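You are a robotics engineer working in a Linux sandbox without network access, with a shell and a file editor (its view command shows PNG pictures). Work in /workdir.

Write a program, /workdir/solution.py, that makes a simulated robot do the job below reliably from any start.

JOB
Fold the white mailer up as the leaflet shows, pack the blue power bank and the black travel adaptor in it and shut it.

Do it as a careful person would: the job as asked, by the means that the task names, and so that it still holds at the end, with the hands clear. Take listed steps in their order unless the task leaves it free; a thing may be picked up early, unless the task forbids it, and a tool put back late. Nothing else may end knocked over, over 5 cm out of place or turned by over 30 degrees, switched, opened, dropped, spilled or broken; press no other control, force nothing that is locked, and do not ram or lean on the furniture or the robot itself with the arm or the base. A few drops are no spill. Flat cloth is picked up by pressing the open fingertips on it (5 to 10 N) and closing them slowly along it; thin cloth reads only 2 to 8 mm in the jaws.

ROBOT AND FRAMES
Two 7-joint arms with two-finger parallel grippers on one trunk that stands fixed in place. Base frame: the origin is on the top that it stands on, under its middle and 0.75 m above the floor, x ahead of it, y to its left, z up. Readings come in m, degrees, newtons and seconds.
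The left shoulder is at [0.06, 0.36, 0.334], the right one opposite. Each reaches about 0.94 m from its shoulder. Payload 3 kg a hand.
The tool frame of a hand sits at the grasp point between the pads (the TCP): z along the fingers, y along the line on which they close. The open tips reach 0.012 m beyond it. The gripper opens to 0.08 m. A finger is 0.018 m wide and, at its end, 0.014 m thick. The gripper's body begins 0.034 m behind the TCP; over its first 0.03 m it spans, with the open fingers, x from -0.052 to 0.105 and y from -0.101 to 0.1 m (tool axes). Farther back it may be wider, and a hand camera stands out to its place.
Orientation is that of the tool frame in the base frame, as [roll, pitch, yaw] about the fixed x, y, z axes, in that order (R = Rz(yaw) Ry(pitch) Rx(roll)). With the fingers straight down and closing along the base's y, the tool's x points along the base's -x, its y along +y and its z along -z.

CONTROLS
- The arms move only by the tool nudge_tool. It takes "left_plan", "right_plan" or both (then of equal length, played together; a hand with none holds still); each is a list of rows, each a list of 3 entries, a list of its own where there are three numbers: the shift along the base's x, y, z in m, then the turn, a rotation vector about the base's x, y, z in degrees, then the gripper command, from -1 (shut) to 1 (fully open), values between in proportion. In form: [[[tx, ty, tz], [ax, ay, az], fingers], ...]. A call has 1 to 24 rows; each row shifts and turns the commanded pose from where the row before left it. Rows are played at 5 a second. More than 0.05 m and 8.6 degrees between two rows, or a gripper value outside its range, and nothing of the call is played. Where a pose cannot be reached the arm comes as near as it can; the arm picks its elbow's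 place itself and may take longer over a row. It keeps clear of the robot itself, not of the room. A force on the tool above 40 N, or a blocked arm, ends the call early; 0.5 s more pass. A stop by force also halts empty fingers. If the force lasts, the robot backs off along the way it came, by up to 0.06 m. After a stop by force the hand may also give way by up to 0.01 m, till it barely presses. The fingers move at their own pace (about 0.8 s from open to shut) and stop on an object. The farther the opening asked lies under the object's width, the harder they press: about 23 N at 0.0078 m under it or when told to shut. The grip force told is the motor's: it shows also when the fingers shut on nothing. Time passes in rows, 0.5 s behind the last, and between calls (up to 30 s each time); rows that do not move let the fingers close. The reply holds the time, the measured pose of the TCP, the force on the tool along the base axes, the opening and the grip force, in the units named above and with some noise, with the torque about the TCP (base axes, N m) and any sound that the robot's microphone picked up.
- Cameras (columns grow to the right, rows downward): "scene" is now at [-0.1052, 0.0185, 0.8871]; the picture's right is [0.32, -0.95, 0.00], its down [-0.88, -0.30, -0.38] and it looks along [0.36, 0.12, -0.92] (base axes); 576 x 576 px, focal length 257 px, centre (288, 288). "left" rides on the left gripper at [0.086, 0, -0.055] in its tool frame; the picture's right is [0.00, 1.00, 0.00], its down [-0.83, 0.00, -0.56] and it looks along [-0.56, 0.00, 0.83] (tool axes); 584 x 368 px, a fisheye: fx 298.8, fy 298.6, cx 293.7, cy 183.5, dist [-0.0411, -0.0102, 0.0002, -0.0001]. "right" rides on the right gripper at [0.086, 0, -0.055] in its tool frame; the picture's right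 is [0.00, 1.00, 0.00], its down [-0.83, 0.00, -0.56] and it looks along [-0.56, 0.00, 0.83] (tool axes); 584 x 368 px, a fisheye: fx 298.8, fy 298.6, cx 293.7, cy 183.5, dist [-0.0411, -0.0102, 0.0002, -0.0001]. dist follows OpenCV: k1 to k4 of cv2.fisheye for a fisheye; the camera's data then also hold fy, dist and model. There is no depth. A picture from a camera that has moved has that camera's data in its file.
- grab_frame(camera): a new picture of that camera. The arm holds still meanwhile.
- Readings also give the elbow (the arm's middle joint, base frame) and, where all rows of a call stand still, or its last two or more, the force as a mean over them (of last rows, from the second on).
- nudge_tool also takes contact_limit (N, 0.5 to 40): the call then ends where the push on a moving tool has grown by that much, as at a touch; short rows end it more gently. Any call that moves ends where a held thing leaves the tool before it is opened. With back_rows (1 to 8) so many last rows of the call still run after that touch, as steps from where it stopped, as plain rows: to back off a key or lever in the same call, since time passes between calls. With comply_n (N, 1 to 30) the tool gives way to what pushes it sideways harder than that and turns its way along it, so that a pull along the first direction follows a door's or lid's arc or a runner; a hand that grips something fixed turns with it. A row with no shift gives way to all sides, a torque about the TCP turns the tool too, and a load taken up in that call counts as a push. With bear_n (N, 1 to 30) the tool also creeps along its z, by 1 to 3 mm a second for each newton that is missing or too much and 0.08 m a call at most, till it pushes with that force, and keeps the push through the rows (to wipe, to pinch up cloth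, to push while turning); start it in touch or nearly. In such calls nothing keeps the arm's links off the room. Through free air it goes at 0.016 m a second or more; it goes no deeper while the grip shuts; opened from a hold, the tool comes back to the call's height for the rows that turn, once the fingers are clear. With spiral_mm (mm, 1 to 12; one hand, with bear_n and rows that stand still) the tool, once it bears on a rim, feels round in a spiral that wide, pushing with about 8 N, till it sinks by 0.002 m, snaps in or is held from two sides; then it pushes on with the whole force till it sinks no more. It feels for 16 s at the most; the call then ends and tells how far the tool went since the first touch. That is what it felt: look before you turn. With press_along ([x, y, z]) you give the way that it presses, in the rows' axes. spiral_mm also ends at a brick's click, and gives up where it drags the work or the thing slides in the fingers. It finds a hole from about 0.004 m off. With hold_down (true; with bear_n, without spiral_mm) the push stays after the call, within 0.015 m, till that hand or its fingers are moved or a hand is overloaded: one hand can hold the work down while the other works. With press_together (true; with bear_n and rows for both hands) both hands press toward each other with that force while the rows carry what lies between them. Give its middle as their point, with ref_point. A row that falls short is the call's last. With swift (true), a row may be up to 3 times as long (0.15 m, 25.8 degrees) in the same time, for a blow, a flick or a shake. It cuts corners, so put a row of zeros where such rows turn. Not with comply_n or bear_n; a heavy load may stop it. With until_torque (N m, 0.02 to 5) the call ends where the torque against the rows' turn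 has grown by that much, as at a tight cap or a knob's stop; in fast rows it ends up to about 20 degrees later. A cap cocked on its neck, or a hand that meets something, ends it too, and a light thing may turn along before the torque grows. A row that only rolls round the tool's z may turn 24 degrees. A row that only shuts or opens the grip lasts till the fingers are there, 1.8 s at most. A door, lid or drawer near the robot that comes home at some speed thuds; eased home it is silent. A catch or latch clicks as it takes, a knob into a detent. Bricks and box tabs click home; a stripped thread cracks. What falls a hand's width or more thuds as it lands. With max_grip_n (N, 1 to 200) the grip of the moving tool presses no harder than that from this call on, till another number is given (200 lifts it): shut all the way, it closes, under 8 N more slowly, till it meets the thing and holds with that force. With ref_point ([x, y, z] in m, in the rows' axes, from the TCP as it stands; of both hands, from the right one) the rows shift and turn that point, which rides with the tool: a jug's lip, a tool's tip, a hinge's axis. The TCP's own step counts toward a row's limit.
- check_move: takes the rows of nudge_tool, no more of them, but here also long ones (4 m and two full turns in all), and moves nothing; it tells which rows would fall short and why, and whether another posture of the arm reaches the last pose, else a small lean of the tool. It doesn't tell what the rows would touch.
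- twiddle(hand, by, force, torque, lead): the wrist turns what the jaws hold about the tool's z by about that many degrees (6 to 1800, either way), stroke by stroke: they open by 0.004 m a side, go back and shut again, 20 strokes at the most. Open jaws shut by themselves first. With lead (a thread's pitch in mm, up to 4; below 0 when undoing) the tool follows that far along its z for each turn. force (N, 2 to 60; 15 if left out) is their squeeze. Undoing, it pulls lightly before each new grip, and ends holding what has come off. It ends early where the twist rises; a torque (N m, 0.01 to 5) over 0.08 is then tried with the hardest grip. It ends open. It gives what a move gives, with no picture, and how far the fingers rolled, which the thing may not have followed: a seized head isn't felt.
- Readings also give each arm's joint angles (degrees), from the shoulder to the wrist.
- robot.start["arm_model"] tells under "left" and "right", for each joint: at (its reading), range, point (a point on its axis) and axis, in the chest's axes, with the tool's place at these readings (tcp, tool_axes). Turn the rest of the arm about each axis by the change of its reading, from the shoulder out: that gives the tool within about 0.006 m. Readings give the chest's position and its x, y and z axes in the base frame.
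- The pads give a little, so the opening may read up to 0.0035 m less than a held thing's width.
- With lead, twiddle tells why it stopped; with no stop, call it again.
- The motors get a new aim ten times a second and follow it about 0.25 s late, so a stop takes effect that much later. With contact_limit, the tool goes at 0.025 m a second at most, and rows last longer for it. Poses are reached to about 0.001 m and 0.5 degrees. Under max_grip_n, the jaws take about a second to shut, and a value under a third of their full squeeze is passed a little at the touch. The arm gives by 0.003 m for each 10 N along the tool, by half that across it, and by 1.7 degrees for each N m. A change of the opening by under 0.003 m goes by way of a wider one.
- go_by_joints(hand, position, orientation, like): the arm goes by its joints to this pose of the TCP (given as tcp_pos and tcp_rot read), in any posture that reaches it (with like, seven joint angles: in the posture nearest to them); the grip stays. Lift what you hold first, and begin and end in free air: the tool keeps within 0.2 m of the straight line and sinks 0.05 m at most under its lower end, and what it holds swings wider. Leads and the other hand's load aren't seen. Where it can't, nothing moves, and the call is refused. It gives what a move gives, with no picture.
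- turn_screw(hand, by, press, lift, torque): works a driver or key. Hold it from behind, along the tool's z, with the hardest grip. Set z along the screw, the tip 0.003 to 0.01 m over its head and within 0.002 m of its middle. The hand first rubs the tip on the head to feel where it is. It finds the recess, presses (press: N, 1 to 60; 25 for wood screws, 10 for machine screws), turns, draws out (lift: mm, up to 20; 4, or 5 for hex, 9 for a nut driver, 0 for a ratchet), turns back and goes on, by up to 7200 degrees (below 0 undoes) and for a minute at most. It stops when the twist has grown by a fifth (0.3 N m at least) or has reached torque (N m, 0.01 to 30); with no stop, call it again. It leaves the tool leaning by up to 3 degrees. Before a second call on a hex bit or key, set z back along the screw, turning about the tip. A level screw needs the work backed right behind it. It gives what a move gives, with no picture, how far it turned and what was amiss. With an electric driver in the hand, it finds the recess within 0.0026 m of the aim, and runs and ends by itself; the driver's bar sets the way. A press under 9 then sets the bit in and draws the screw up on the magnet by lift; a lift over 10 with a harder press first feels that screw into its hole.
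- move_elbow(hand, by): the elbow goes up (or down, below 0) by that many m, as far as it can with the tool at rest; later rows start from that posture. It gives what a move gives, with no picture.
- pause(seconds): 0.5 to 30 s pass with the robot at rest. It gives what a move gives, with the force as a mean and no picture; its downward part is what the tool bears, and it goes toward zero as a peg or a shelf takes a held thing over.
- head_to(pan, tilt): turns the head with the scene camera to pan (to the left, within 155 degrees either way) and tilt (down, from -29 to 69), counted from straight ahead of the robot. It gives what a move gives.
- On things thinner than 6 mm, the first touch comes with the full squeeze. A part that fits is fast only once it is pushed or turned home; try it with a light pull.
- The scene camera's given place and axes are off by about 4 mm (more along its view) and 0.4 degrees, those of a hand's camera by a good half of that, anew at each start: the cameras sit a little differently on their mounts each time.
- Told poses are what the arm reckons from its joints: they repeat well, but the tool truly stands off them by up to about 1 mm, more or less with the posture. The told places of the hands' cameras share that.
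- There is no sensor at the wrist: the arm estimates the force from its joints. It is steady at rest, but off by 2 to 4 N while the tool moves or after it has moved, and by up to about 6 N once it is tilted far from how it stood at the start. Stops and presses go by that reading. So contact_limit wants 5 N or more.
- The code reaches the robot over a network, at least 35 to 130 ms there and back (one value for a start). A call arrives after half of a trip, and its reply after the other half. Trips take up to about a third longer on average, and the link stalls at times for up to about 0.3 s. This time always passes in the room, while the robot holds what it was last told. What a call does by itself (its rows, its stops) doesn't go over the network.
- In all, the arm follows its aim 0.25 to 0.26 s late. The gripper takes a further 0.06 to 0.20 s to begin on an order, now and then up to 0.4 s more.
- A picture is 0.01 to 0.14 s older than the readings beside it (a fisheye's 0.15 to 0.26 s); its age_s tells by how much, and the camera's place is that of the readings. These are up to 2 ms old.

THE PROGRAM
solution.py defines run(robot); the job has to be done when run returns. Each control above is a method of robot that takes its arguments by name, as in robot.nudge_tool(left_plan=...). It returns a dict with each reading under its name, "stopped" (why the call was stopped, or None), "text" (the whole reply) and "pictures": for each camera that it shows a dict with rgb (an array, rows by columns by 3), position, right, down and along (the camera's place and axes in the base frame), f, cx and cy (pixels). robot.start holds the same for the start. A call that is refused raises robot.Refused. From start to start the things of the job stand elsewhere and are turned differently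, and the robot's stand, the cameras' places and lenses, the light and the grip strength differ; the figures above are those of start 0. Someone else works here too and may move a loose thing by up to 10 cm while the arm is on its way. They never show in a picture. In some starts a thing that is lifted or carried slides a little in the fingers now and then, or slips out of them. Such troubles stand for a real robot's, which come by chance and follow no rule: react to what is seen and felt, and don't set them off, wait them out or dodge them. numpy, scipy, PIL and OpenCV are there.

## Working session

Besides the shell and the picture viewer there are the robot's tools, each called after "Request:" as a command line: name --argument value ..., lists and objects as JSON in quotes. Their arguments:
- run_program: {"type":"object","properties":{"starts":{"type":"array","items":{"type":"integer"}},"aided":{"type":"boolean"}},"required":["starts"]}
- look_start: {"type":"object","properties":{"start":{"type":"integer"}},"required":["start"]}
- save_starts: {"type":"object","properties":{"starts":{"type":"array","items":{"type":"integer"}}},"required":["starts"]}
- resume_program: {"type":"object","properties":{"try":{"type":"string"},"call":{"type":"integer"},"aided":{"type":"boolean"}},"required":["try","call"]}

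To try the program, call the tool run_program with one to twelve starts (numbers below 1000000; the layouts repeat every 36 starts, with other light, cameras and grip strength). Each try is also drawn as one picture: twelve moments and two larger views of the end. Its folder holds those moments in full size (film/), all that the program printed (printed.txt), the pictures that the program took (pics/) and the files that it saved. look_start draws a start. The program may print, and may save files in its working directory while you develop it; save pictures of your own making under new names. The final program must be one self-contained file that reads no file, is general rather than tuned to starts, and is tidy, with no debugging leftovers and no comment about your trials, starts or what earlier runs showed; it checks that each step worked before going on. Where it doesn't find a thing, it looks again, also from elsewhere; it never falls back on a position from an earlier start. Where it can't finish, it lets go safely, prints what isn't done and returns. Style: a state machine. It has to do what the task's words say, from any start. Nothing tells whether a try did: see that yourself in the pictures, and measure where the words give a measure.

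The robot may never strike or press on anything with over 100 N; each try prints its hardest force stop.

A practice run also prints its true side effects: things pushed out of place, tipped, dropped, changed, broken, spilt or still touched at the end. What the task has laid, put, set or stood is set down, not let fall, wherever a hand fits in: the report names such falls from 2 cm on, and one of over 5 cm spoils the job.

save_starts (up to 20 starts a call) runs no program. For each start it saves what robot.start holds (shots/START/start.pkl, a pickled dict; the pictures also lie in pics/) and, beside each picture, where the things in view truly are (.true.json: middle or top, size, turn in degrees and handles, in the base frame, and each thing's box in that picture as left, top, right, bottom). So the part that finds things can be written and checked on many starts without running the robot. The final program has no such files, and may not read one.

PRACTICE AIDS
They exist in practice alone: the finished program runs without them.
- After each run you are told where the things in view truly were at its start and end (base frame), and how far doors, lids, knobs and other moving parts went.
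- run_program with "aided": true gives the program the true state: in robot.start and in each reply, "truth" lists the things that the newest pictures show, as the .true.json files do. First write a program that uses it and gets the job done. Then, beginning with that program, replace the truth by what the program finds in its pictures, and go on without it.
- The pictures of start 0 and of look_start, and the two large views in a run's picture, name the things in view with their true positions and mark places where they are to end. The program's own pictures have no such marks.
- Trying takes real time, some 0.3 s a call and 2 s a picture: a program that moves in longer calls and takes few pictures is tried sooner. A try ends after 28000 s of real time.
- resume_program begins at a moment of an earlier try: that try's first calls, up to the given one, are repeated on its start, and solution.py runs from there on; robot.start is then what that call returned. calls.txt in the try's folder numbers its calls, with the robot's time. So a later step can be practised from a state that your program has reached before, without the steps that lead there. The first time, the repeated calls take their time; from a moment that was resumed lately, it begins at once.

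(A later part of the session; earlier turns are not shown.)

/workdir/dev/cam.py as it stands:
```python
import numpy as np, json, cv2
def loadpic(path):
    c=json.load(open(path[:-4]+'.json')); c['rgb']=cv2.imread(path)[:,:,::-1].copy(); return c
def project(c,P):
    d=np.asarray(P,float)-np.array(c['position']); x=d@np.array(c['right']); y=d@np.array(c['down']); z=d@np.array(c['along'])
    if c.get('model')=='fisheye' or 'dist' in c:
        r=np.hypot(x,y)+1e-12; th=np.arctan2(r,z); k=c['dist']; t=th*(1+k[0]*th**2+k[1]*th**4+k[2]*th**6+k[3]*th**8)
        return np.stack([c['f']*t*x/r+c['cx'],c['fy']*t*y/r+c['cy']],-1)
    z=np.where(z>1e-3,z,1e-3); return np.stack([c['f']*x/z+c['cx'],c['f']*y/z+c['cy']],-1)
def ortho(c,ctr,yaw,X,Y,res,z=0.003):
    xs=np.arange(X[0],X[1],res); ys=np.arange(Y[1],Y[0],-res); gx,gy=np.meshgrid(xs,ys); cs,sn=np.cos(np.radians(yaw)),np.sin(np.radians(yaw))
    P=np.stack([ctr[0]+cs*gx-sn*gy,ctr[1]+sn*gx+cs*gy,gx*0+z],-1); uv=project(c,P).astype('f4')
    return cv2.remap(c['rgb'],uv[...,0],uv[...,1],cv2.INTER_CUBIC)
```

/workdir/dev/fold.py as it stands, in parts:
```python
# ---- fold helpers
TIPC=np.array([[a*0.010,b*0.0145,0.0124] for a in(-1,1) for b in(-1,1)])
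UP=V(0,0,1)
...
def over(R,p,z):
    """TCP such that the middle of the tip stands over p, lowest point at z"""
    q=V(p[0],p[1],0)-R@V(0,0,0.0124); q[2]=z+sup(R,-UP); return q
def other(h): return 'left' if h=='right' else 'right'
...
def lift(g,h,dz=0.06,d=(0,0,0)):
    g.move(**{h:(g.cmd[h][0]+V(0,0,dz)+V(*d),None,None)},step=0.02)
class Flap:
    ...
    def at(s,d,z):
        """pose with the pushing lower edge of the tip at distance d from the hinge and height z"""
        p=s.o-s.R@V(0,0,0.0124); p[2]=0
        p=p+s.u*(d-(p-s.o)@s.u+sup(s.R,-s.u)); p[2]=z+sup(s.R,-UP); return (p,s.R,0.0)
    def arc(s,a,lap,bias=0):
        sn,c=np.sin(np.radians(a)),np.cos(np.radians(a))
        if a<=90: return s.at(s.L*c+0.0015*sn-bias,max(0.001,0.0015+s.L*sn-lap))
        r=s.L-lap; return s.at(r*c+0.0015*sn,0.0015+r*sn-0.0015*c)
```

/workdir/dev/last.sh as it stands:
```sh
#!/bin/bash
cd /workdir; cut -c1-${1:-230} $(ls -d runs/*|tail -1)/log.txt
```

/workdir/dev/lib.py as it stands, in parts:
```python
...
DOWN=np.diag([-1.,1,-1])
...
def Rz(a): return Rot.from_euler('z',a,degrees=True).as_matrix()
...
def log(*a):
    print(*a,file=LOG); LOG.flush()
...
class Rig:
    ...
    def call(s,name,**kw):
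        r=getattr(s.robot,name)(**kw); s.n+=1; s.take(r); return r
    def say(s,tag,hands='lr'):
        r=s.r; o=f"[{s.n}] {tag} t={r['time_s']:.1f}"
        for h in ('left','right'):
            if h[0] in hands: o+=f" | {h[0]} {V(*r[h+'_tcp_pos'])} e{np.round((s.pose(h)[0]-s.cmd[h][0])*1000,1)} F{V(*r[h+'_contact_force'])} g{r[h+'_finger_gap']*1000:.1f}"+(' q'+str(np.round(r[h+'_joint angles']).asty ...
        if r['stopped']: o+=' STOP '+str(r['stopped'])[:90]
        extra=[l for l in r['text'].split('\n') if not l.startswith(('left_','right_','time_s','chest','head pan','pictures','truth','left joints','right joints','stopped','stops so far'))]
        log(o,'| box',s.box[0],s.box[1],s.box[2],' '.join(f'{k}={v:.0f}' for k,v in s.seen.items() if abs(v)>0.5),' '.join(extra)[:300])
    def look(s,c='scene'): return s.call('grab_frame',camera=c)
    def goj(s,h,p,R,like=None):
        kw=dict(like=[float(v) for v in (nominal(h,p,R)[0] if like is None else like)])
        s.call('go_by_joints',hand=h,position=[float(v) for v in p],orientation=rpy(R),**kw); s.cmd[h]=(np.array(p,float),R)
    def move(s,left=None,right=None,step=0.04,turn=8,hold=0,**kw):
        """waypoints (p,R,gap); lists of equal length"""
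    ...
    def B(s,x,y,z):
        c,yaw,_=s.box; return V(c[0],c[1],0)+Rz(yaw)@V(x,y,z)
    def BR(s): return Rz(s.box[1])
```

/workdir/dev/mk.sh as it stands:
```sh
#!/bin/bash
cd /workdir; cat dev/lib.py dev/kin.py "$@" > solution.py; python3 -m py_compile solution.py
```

```bash
cd /workdir; ls shots/9 shots/9/pics; python3 - <<'EOF'
import sys,json,glob; sys.path.insert(0,'dev')
from cam import *
outs=[]
for s in (9,27,26,1):
    c=loadpic(f'shots/{s}/pics/000_scene.png'); o=ortho(c,(0,0),-90,(-1.1,1.1),(-0.45,0.85),0.0033,z=0).copy()
    for x in np.arange(-1,1.01,0.2):
        for y in np.arange(-0.4,0.81,0.2): cv2.circle(o,(int((x+1.1)/0.0033),int((0.85-y)/0.0033)),1,(255,0,0),-1)
    outs.append(o)
cv2.imwrite('tmp/m.png',np.vstack([np.hstack(outs[:2]),np.hstack(outs[2:])])[:,:,::-1])
for s in range(36):
    T={}
    for f in glob.glob(f'shots/{s}/pics/*.true.json'):
        d=json.load(open(f)); d=d['things'] if isinstance(d,dict) else d
        for t in d: T[t['name']]=t
    f=lambda n:('%6.2f %5.2f %4.0f'%(*T[n]['centre'][:2],T[n].get('yaw',0)) if n in T else '      -          ')
    print('%2d'%s,f('white mailer'),'|',f('blue power bank'),'|',f('black travel adaptor'),'|',f('laundry tray'),'|',f('mailer leaflet'),[(n[:9],t['centre'][:2]) for n,t in T.items() if not n.startswith(('white m','blue p','black t','laundry','mailer','yellow','red'))])
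EOF
```

```text
shots/9:
pics
start.pkl

shots/9/pics:
000_left.json
000_left.png
000_left.true.json
000_right.json
000_right.png
000_right.true.json
000_scene.json
000_scene.png
000_scene.true.json
 0   0.23  0.23  122 |   0.15 -0.18  -51 |   0.31  0.60  -57 |       -           |       -           []
 1   0.19 -0.16  101 |   0.07  0.13  -94 |   0.22 -0.56   68 |   0.56 -0.21  -90 |       -           [('folded te', [0.314, -0.793])]
 2   0.27  0.23  101 |   0.19 -0.15  166 |   0.24  0.61    1 |       -           |       -           []
 3   0.17  0.11  135 |   0.23  0.54   89 |   0.08 -0.22 -169 |   0.56  0.19  -90 |       -           []
 4   0.23  0.31  110 |   0.16 -0.16   95 |   0.24  0.56   94 |       -           |       -           [('folded te', [-0.013, 0.793])]
 5   0.21  0.02   59 |   0.21 -0.25  -46 |   0.33  0.42  -58 |       -           |       -           []
 6   0.25  0.21   69 |   0.15 -0.16    3 |   0.23  0.60 -125 |       -           |       -           []
 7   0.24  0.20  108 |   0.26 -0.16  -61 |   0.22  0.56 -123 |       -           |       -           [('folded te', [-0.013, 0.793])]
 8   0.26  0.17   76 |   0.24 -0.15   89 |   0.20  0.62  -36 |       -           |       -           [('folded te', [-0.013, 0.793])]
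 9   0.08  0.15  -91 |   0.26  0.55   72 |   0.26 -0.17   87 |   0.56  0.19  -90 |   0.59  0.75  -91 []
10   0.27  0.29  101 |   0.19 -0.15 -120 |   0.18  0.56  124 |       -           |       -           [('folded te', [-0.013, 0.793])]
11   0.24  0.34   79 |   0.26 -0.10   96 |   0.16  0.67  -21 |       -           |       -           [('folded te', [-0.013, 0.893])]
12   0.24  0.17   64 |   0.18 -0.21  107 |   0.25  0.56  144 |       -           |       -           [('folded te', [-0.013, 0.793])]
13   0.22  0.29   79 |   0.17 -0.20  -56 |   0.23  0.60  162 |       -           |       -           [('folded te', [-0.013, 0.793])]
14   0.24  0.28   62 |   0.25 -0.15  -15 |   0.14  0.60  153 |       -           |       -           [('folded te', [-0.013, 0.793])]
15   0.23  0.28   92 |   0.26 -0.16   86 |   0.26  0.61  -52 |       -           |       -           []
16   0.27  0.35  111 |   0.31 -0.06  160 |   0.03  0.70   41 |       -           |       -           [('folded te', [-0.013, 0.893])]
17   0.18  0.18   80 |   0.20 -0.17   21 |   0.27  0.54 -163 |       -           |       -           [('folded te', [-0.063, 0.793])]
18   0.09  0.19 -156 |   0.16 -0.20  173 |   0.24  0.54 -151 |       -           |       -           []
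19   0.09  0.20  -10 |   0.25 -0.12  -97 |   0.00  0.64  -72 |       -           |       -           [('folded te', [-0.063, 0.843])]
20   0.22  0.16   76 |   0.15 -0.17 -109 |   0.26  0.58   -4 |       -           |       -           []
21   0.14  0.17  121 |   0.15 -0.13 -120 |   0.15  0.61  -19 |       -           |       -           [('folded te', [-0.063, 0.843])]
22   0.24  0.20   77 |   0.15 -0.15 -170 |   0.33  0.62  -64 |       -           |       -           []
23   0.23  0.24   88 |   0.15 -0.04   89 |   0.18  0.72  -84 |       -           |       -           [('folded te', [-0.013, 0.893])]
24   0.16  0.19 -140 |   0.12  0.57 -107 |   0.09 -0.17 -122 |   0.56  0.19  -90 |       -           []
25   0.23  0.04  112 |   0.26 -0.37  -80 |   0.26  0.40  166 |       -           |       -           []
26   0.23  0.08   87 |   0.26 -0.28   77 |   0.31  0.38  155 |       -           |       -           []
27   0.08  0.18  -77 |   0.06  0.62   69 |   0.15 -0.17  -21 |   0.56  0.19  -90 |       -           []
28   0.23  0.25   85 |   0.30 -0.17  -35 |   0.18  0.55   74 |       -           |       -           [('folded te', [-0.013, 0.793])]
29   0.26  0.27   67 |   0.09 -0.14  133 |   0.19  0.66   60 |       -           |       -           [('folded te', [-0.013, 0.893])]
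30   0.27  0.33   79 |   0.22 -0.10 -126 |   0.21  0.67  -36 |       -           |       -           [('folded te', [-0.013, 0.893])]
31   0.25  0.26   96 |   0.08 -0.15  -96 |   0.16  0.59  173 |       -           |       -           [('folded te', [-0.013, 0.793])]
32   0.26  0.37  103 |   0.29 -0.06  166 |   0.17  0.66  -78 |       -           |       -           [('folded te', [-0.013, 0.893])]
33   0.23  0.14   66 |   0.16 -0.19   95 |   0.18  0.58   17 |       -           |       -           [('folded te', [-0.013, 0.793])]
34   0.25  0.21  116 |   0.18 -0.18 -111 |   0.30  0.57   19 |       -           |       -           []
35   0.23  0.30  103 |   0.15 -0.14   -8 |   0.17  0.64   92 |       -           |       -           [('folded te', [-0.013, 0.843])]
```

View /workdir/tmp/m.png

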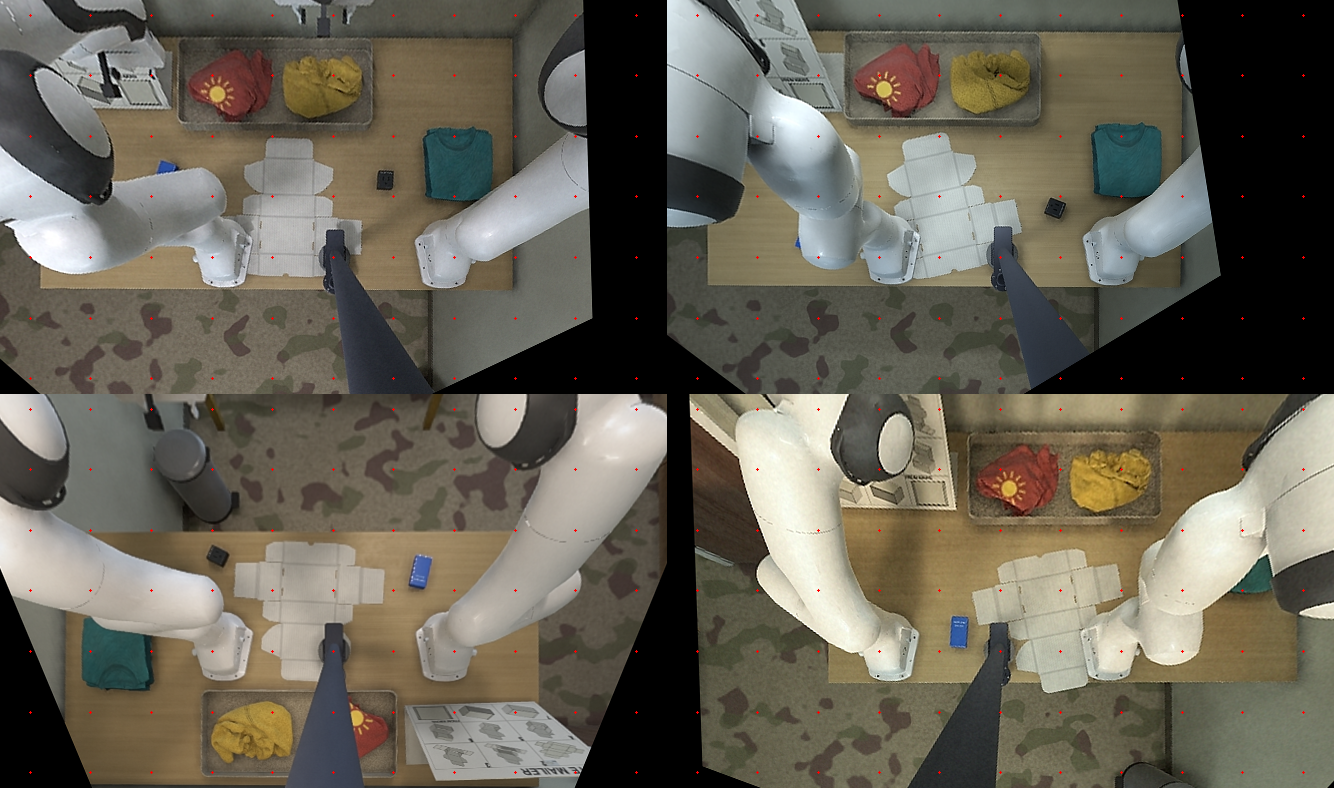

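```bash
cd /workdir; sed -i 's/\[a\*0.010,b\*0.0145,0.0124\]/[a*0.009,b*0.0145,0.0124]/' dev/fold.py; cat >> dev/fold.py <<'EOF'
def raise_flap(g,f,h,hp,RH,key,deep=0.007):
    o=other(h); L=f.L
    g.move(**{h:f.at(L+0.012,0.008),o:(over(RH,hp,0.008),RH,0)},step=0.02,hold=1); g.move(**{h:f.at(L+0.012,0.001)},step=0.003)
    g.move(**{h:f.at(L-0.003,0.001)},step=0.003,hold=1); g.say('pushed',h[0])
    f.o=f.o-0.003*f.u
    g.move(**{o:(over(RH,hp,0.003-deep),RH,0)},step=0.002,hold=1); g.say('hold',o[0])
    g.move(**{h:[f.at(L-0.003,0.001)]+[f.arc(a,0.0005,0.003) for a in np.linspace(0,42,12)]},hold=2); g.say('lift',h[0])
    g.move(**{h:[f.arc(42,0.0005,-0.004),f.at(L+0.006,L*0.6),f.at(L+0.006,L*0.33-0.011)]},step=0.015,hold=1); g.say('rest',h[0])
    g.move(**{h:[f.arc(a,0.011,0.003) for a in np.linspace(18,60,10)]},step=0.005,hold=1); g.say('60',h[0])
    return g.ang.get(key,60)>45
EOF
cat > dev/e9.py <<'EOF'
def run(robot):
    g=Rig(robot); log(g.box,g.ang)
    RL=g.BR()@DOWN; RR=g.BR()@Rz(180)@DOWN
    g.move(left=(None,None,0),right=(None,None,0))
    f=Flap(g,0.082,0.206,(1,0),0.063,RR); hp=g.B(-0.055,0.232,0)
    g.goj('right',f.at(0.075,0.08)[0],RR); g.goj('left',over(RL,hp,0.08),RL)
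    g.look('scene')
    if not raise_flap(g,f,'right',hp,RL,'rw'): return
    g.move(right=[f.arc(a,0.011) for a in (70,80,90,100,110,120)],hold=1); g.say('120','r')
    lift(g,'left',0.05,(0.03,0.06,0)); g.say('released','l')
    for a in (130,140,150,160,170,178):
        r=g.move(right=[f.arc(a-5,0.011),f.arc(a,0.011)],hold=2); g.say('%d'%a,'r')
        if r['stopped'] or r['right_contact_force'][2]>15: break
    g.call('pause',seconds=6); g.say('held','r')
    g.move(right=[f.arc(b,0.011) for b in np.arange(a,60,-10)],hold=2); g.say('back','r')
    g.look('scene')
EOF
dev/mk.sh dev/fold.py dev/e9.py
```

```text
(no output)
```

Request:
run_program --starts '[9]' --aided true

```text
start 9: the program ran to its end; ended at 22 s after 11 calls; force stops 0; side effects: post box lid is still touched; post box right dust is still touched; picture: runs/019_start9/film.png
truly, at the start (base frame, m): white mailer middle [0.078, 0.155, 0.002], turned -91.0 degrees; blue power bank middle [0.261, 0.551, 0.011], turned 72.0 degrees; white mailer inside top [0.082, 0.155, 0.003], turned -91.0 degrees; black travel adaptor middle [0.256, -0.165, 0.013], turned 87.0 degrees; yellow long-sleeved t-shirt middle [0.565, 0.044, 0.024], its own corners (two of the hem, then the upper outer ends) [[0.627, 0.084, 0.009], [0.631, 0.043, 0.006], [0.601, -0.035, 0.008], [0.488, 0.052, 0.006]], the middle of its top edge [0.589, -0.039, 0.006], 18% lying open; red t-shirt middle [0.552, 0.34, 0.023], its own corners (two of the hem, then the upper outer ends) [[0.636, 0.308, 0.007], [0.553, 0.295, 0.026], [0.521, 0.387, 0.006], [0.629, 0.224, 0.006]], the middle of its top edge [0.461, 0.346, 0.008], 25% lying open; laundry tray middle [0.56, 0.19, 0.02], turned -90.0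 degrees; white mailer tuck flap middle [0.365, 0.149, 0.002], turned to -0.0 degrees (shut 90.0, open 0.0); mailer leaflet middle [0.591, 0.748, 0.133], turned -91.0 degrees; white mailer left lid wing middle [0.275, 0.26, 0.002], turned to 0.0 degrees (shut 90.0, open 0.0); white mailer right lid wing middle [0.27, 0.041, 0.002], turned to 0.0 degrees (shut 90.0, open 0.0); white mailer lid middle [0.272, 0.151, 0.002], turned to -0.0 degrees (shut 90.0, open 0.0); white mailer left back ear middle [0.177, 0.271, 0.002], turned to 0.0 degrees (shut 90.0, open 0.0); white mailer left inner wall middle [0.082, 0.364, 0.002], turned to 0.0 degrees (shut 90.0, open 0.0); white mailer right back ear middle [0.171, 0.035, 0.002], turned to 0.0 degrees (shut 90.0, open 0.0)
truly, at the end (base frame, m): white mailer middle [0.077, 0.157, 0.002], turned -90.0 degrees; blue power bank middle [0.261, 0.551, 0.011], turned 72.0 degrees; white mailer inside top [0.081, 0.157, 0.003], turned -90.0 degrees; black travel adaptor middle [0.256, -0.165, 0.013], turned 87.0 degrees; white mailer right lid wing middle [0.27, 0.047, 0.004], turned to 5.7 degrees (shut 90.0, open 0.0); white mailer lid middle [0.271, 0.156, 0.001], turned to -0.0 degrees (shut 90.0, open 0.0); white mailer left lid wing middle [0.272, 0.265, 0.002], turned to 0.2 degrees (shut 90.0, open 0.0); white mailer tuck flap middle [0.364, 0.155, 0.002], turned to 0.3 degrees (shut 90.0, open 0.0); white mailer right back ear middle [0.172, 0.039, 0.002], turned to 0.0 degrees (shut 90.0, open 0.0); white mailer back wall middle [0.175, 0.157, 0.002], turned to -0.0 degrees (shut 90.0, open 0.0); white mailer left back ear middle [0.174, 0.274, 0.002], turned to 0.1 degrees (shut 90.0, open 0.0); white mailer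 right wall top middle [0.075, -0.012, 0.002], turned to -0.0 degrees (shut 90.0, open 0.0); white mailer right outer wall middle [0.076, 0.027, 0.002], turned to -0.0 degrees (shut 90.0, open 0.0); white mailer right inner wall middle [0.075, -0.052, 0.002], turned to -0.0 degrees (shut 90.0, open 0.0); white mailer left outer wall middle [0.078, 0.287, 0.002], turned to 0.0 degrees (shut 90.0, open 0.0); laundry tray middle [0.56, 0.19, 0.02], turned -90.0 degrees
truly, parts that move: white mailer tuck flap turns from 90 (shut) to 0 (open) degrees: -0 at the start, -0 to 0.3 on the way, 0.3 at the end; white mailer left lid wing turns from 90 (shut) to 0 (open) degrees: 0 at the start, 0 to 0.2 on the way, 0.2 at the end; white mailer right lid wing turns from 90 (shut) to 0 (open) degrees: 0 at the start, 0 to 5.7 on the way, 5.7 at the end; white mailer lid turns from 90 (shut) to 0 (open) degrees: -0 at the start, -0 to -0 on the way, -0 at the end; white mailer left back ear turns from 90 (shut) to 0 (open) degrees: 0 at the start, 0 to 0.1 on the way, 0.1 at the end; white mailer left inner wall turns from 90 (shut) to 0 (open) degrees: 0 at the start, 0 to 0 on the way, 0 at the end; white mailer right back ear turns from 90 (shut) to 0 (open) degrees: 0 at the start, 0 to 0 on the way, 0 at the end; white mailer back wall turns from 90 (shut) to 0 (open) degrees: -0 at the start, -0 to -0 on the way, -0 at the end
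```

```bash
cd /workdir; dev/last.sh
```

```text
(array([0.078, 0.155, 0.002]), -91.0, 0) {'T': -0.0, 'lw': 0.0, 'rw': 0.0, 'L': -0.0, 'lbe': 0.0, 'li': 0.0, 'rbe': 0.0}
[7] pushed t=12.1 | r [0.2814 0.0008 0.0132] e[ 0.1  0.4 -0.2] F[ 1.4 -0.6  0.3] g0.0 | box [0.077 0.157 0.002] -91.0 0  
[8] hold t=14.5 | l [0.3112 0.2055 0.0151] e[ 0.3 -0.4  6.7] F[-2.3  0.8 29.4] g0.0 | box [0.077 0.157 0.002] -90.0 0  
[9] lift t=16.1 | r [0.2817 0.0012 0.02  ] e[0. 0. 0.] F[ 0.6 -3.1 -1.3] g0.0 | box [0.077 0.157 0.002] -90.0 0 rw=6 right hand out of reach, approached as far as the arm can: row 5 (row 5: the arm would meet the other arm; short 
[10] rest t=16.8 | r [0.2818 0.0012 0.02  ] e[0. 0. 0.] F[ 0.5 -3.1 -1. ] g0.0 | box [0.077 0.157 0.002] -90.0 0 rw=6 right hand out of reach, approached as far as the arm can: row 1 (row 1: the arm would meet the other arm; short
[11] 60 t=21.6 | r [0.2818 0.0013 0.02  ] e[ -0.1 -32.3 -37.5] F[ 1. -3. -1.] g0.0 | box [0.077 0.157 0.002] -90.0 0 rw=6 
```

```bash
cd /workdir; python3 - <<'EOF'
import sys,json,glob; sys.path.insert(0,'dev')
from cam import *
outs=[]
res=0.0004
for p,ctr,yaw,X,Y in (('runs/014_start26/pics/007_right.png',(0.228,0.082),87,(-0.26,0.02),(-0.15,0.2)),('runs/004_start9/pics/024_right.png',(0.078,0.155),-91.2,(-0.16,0.12),(-0.01,0.34))):
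    c=loadpic(p); o=ortho(c,ctr,yaw,X,Y,res).copy()[:875,:700]
    o=np.ascontiguousarray(o)
    for x in np.arange(-0.26,0.2,0.02):
        for y in np.arange(-0.14,0.34,0.02):
            u,v=int(round((x-X[0])/res)),int(round((Y[1]-y)/res)); big=abs(x*10-round(x*10))<1e-6 and abs(y*10-round(y*10))<1e-6
            cv2.circle(o,(u,v),3 if big else 1,(255,0,0),-1)
    outs.append(o)
cv2.imwrite('tmp/m.png',np.hstack(outs)[:,:,::-1])
T={}
for f in glob.glob('shots/9/pics/*.true.json')+glob.glob('shots/26/pics/*.true.json'):
    d=json.load(open(f)); d=d['things'] if isinstance(d,dict) else d
    for t in d:
        if 'pivot' in t: T[f[6:8],t['name'][13:]]=(t['pivot'],t['axis'])
for k,v in T.items():
    c,yaw=((0.078,0.155),-91.2) if k[0]=='9/' else ((0.228,0.082),87.0)
    a=np.radians(yaw); d=np.array(v[0][:2])-c; print(k,np.round([d[0]*np.cos(a)+d[1]*np.sin(a),-d[0]*np.sin(a)+d[1]*np.cos(a)],4),v[1])
EOF
```

```text
('9/', 'tuck flap') [0.0007 0.2541] [-0.02, -1.0, 0.0]
('9/', 'left lid wing') [-0.082   0.1923] [1.0, -0.02, 0.0]
('9/', 'right lid wing') [0.082  0.1918] [-1.0, 0.02, 0.0]
('9/', 'lid') [0.0002 0.134 ] [-0.02, -1.0, 0.0]
('9/', 'left back ear') [-0.0901  0.0981] [1.0, -0.02, 0.0]
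('9/', 'left inner wall') [-0.173  -0.0006] [1.0, -0.02, 0.0]
('9/', 'right back ear') [0.09   0.0979] [-1.0, 0.02, 0.0]
('26', 'right front ear') [ 0.0903 -0.0984] [1.0, -0.05, 0.0]
('26', 'right inner wall') [0.1732 0.0011] [1.0, -0.05, 0.0]
('26', 'right wall top') [0.1662 0.0007] [1.0, -0.05, 0.0]
('26', 'right outer wall') [0.0931 0.0009] [1.0, -0.05, 0.0]
```

View /workdir/tmp/m.png

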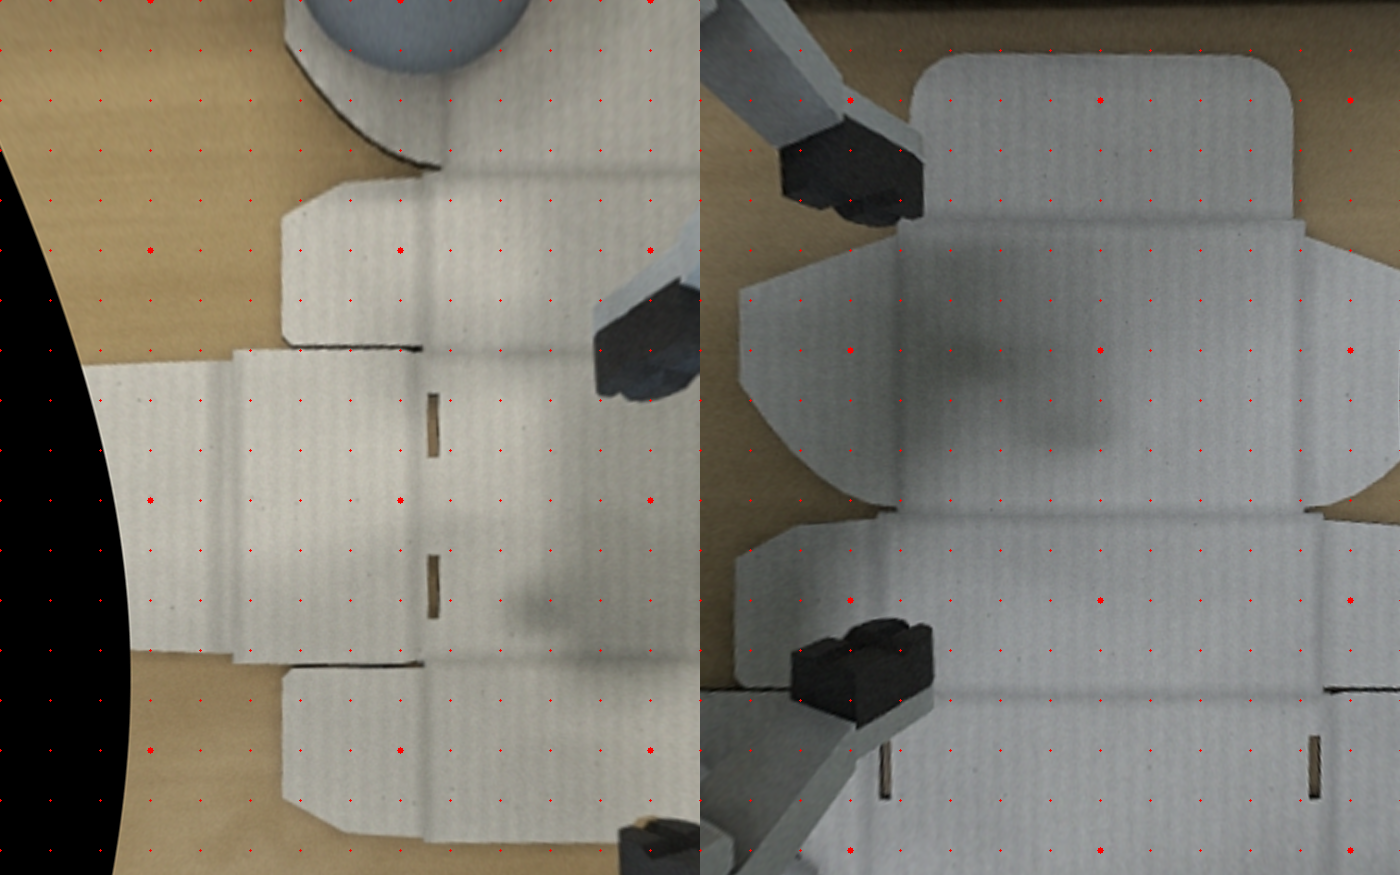

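```bash
cd /workdir; python3 - <<'EOF'
import sys; sys.path.insert(0,'dev')
from cam import *
def circ(c,r,z): return np.array([[c[0]+r*np.cos(a),c[1]+r*np.sin(a),z] for a in np.linspace(0,6.283,40)])
def ray(c,u,v):
    p=cv2.fisheye.undistortPoints(np.array([[[u,v]]],'f8'),np.array([[c['f'],0,c['cx']],[0,c['fy'],c['cy']],[0,0,1]]),np.array(c['dist']))[0,0]
    d=p[0]*np.array(c['right'])+p[1]*np.array(c['down'])+np.array(c['along']); return np.array(c['position']),d/np.linalg.norm(d)
def tri(R):
    A=sum(np.eye(3)-np.outer(d,d) for o,d in R); b=sum((np.eye(3)-np.outer(d,d))@o for o,d in R); p=np.linalg.solve(A,b)
    return p.round(3),[round(float(np.linalg.norm(np.cross(p-o,d))),4) for o,d in R]
C={n:loadpic(f'runs/014_start26/pics/{n}_right.png') for n in ('003','007','010','013','015')}
print(tri([ray(C['003'],460,88),ray(C['015'],216,92)]),tri([ray(C['003'],456,150),ray(C['015'],208,138)]))
print('pole foot',tri([ray(C['003'],535,131),ray(C['015'],298,146)]))
print('rear',tri([ray(C['015'],375,172),ray(C['013'],845-584,465-368)]))
ims=[]
for n,c in C.items():
    im=c['rgb'].copy()
    for P in (circ((0,0),0.047,0.0),circ((0,0),0.047,0.04),circ((0,0),0.04,0.09),circ((-0.012,0),0.02,0.13),circ((-0.03,0),0.02,0.3),circ((-0.06,0),0.02,0.55),np.array([[0.055,0.027,0.118],[0.055,-0.027,0.118],[-0.09,-0.027,0.118],[-0.09,0.027,0.118]])):
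        cv2.polylines(im,[project(c,P).round().astype('i4')],True,(255,0,0),1)
    ims.append(im)
ims.append(ims[0]*0)
cv2.imwrite('tmp/m.png',np.vstack([np.hstack(ims[i:i+2]) for i in (0,2,4)])[:,:,::-1])
import pickle
for s in (0,1,9,26,27,5):
    d=pickle.load(open(f'shots/{s}/start.pkl','rb')); print(s,d['pictures']['scene']['position'],d['head pan, tilt'],list(d['pictures']['scene'].keys()) if s==0 else '')
EOF
```

```text
(array([ 0.073, -0.025,  0.096]), [0.0007, 0.0007]) (array([0.073, 0.025, 0.094]), [0.0001, 0.0001])
pole foot (array([-0.004, -0.001,  0.111]), [0.0029, 0.0029])
rear (array([-0.085,  0.009,  0.107]), [0.0034, 0.0034])
0 [-0.1052  0.0185  0.8871] [18.6, 67.6] ['position', 'right', 'down', 'along', 'f', 'cx', 'cy', 'age_s', 'rgb']
1 [-0.1108 -0.0182  0.8833] [-20.3, 71.7] 
9 [-0.1081  0.0244  0.8868] [25.2, 68.0] 
26 [-1.034e-01  2.000e-04  8.861e-01] [0.2, 68.6] 
27 [-0.1088  0.0307  0.8887] [31.0, 66.2] 
5 [-0.104   0.0068  0.886 ] [6.9, 68.8] 
```

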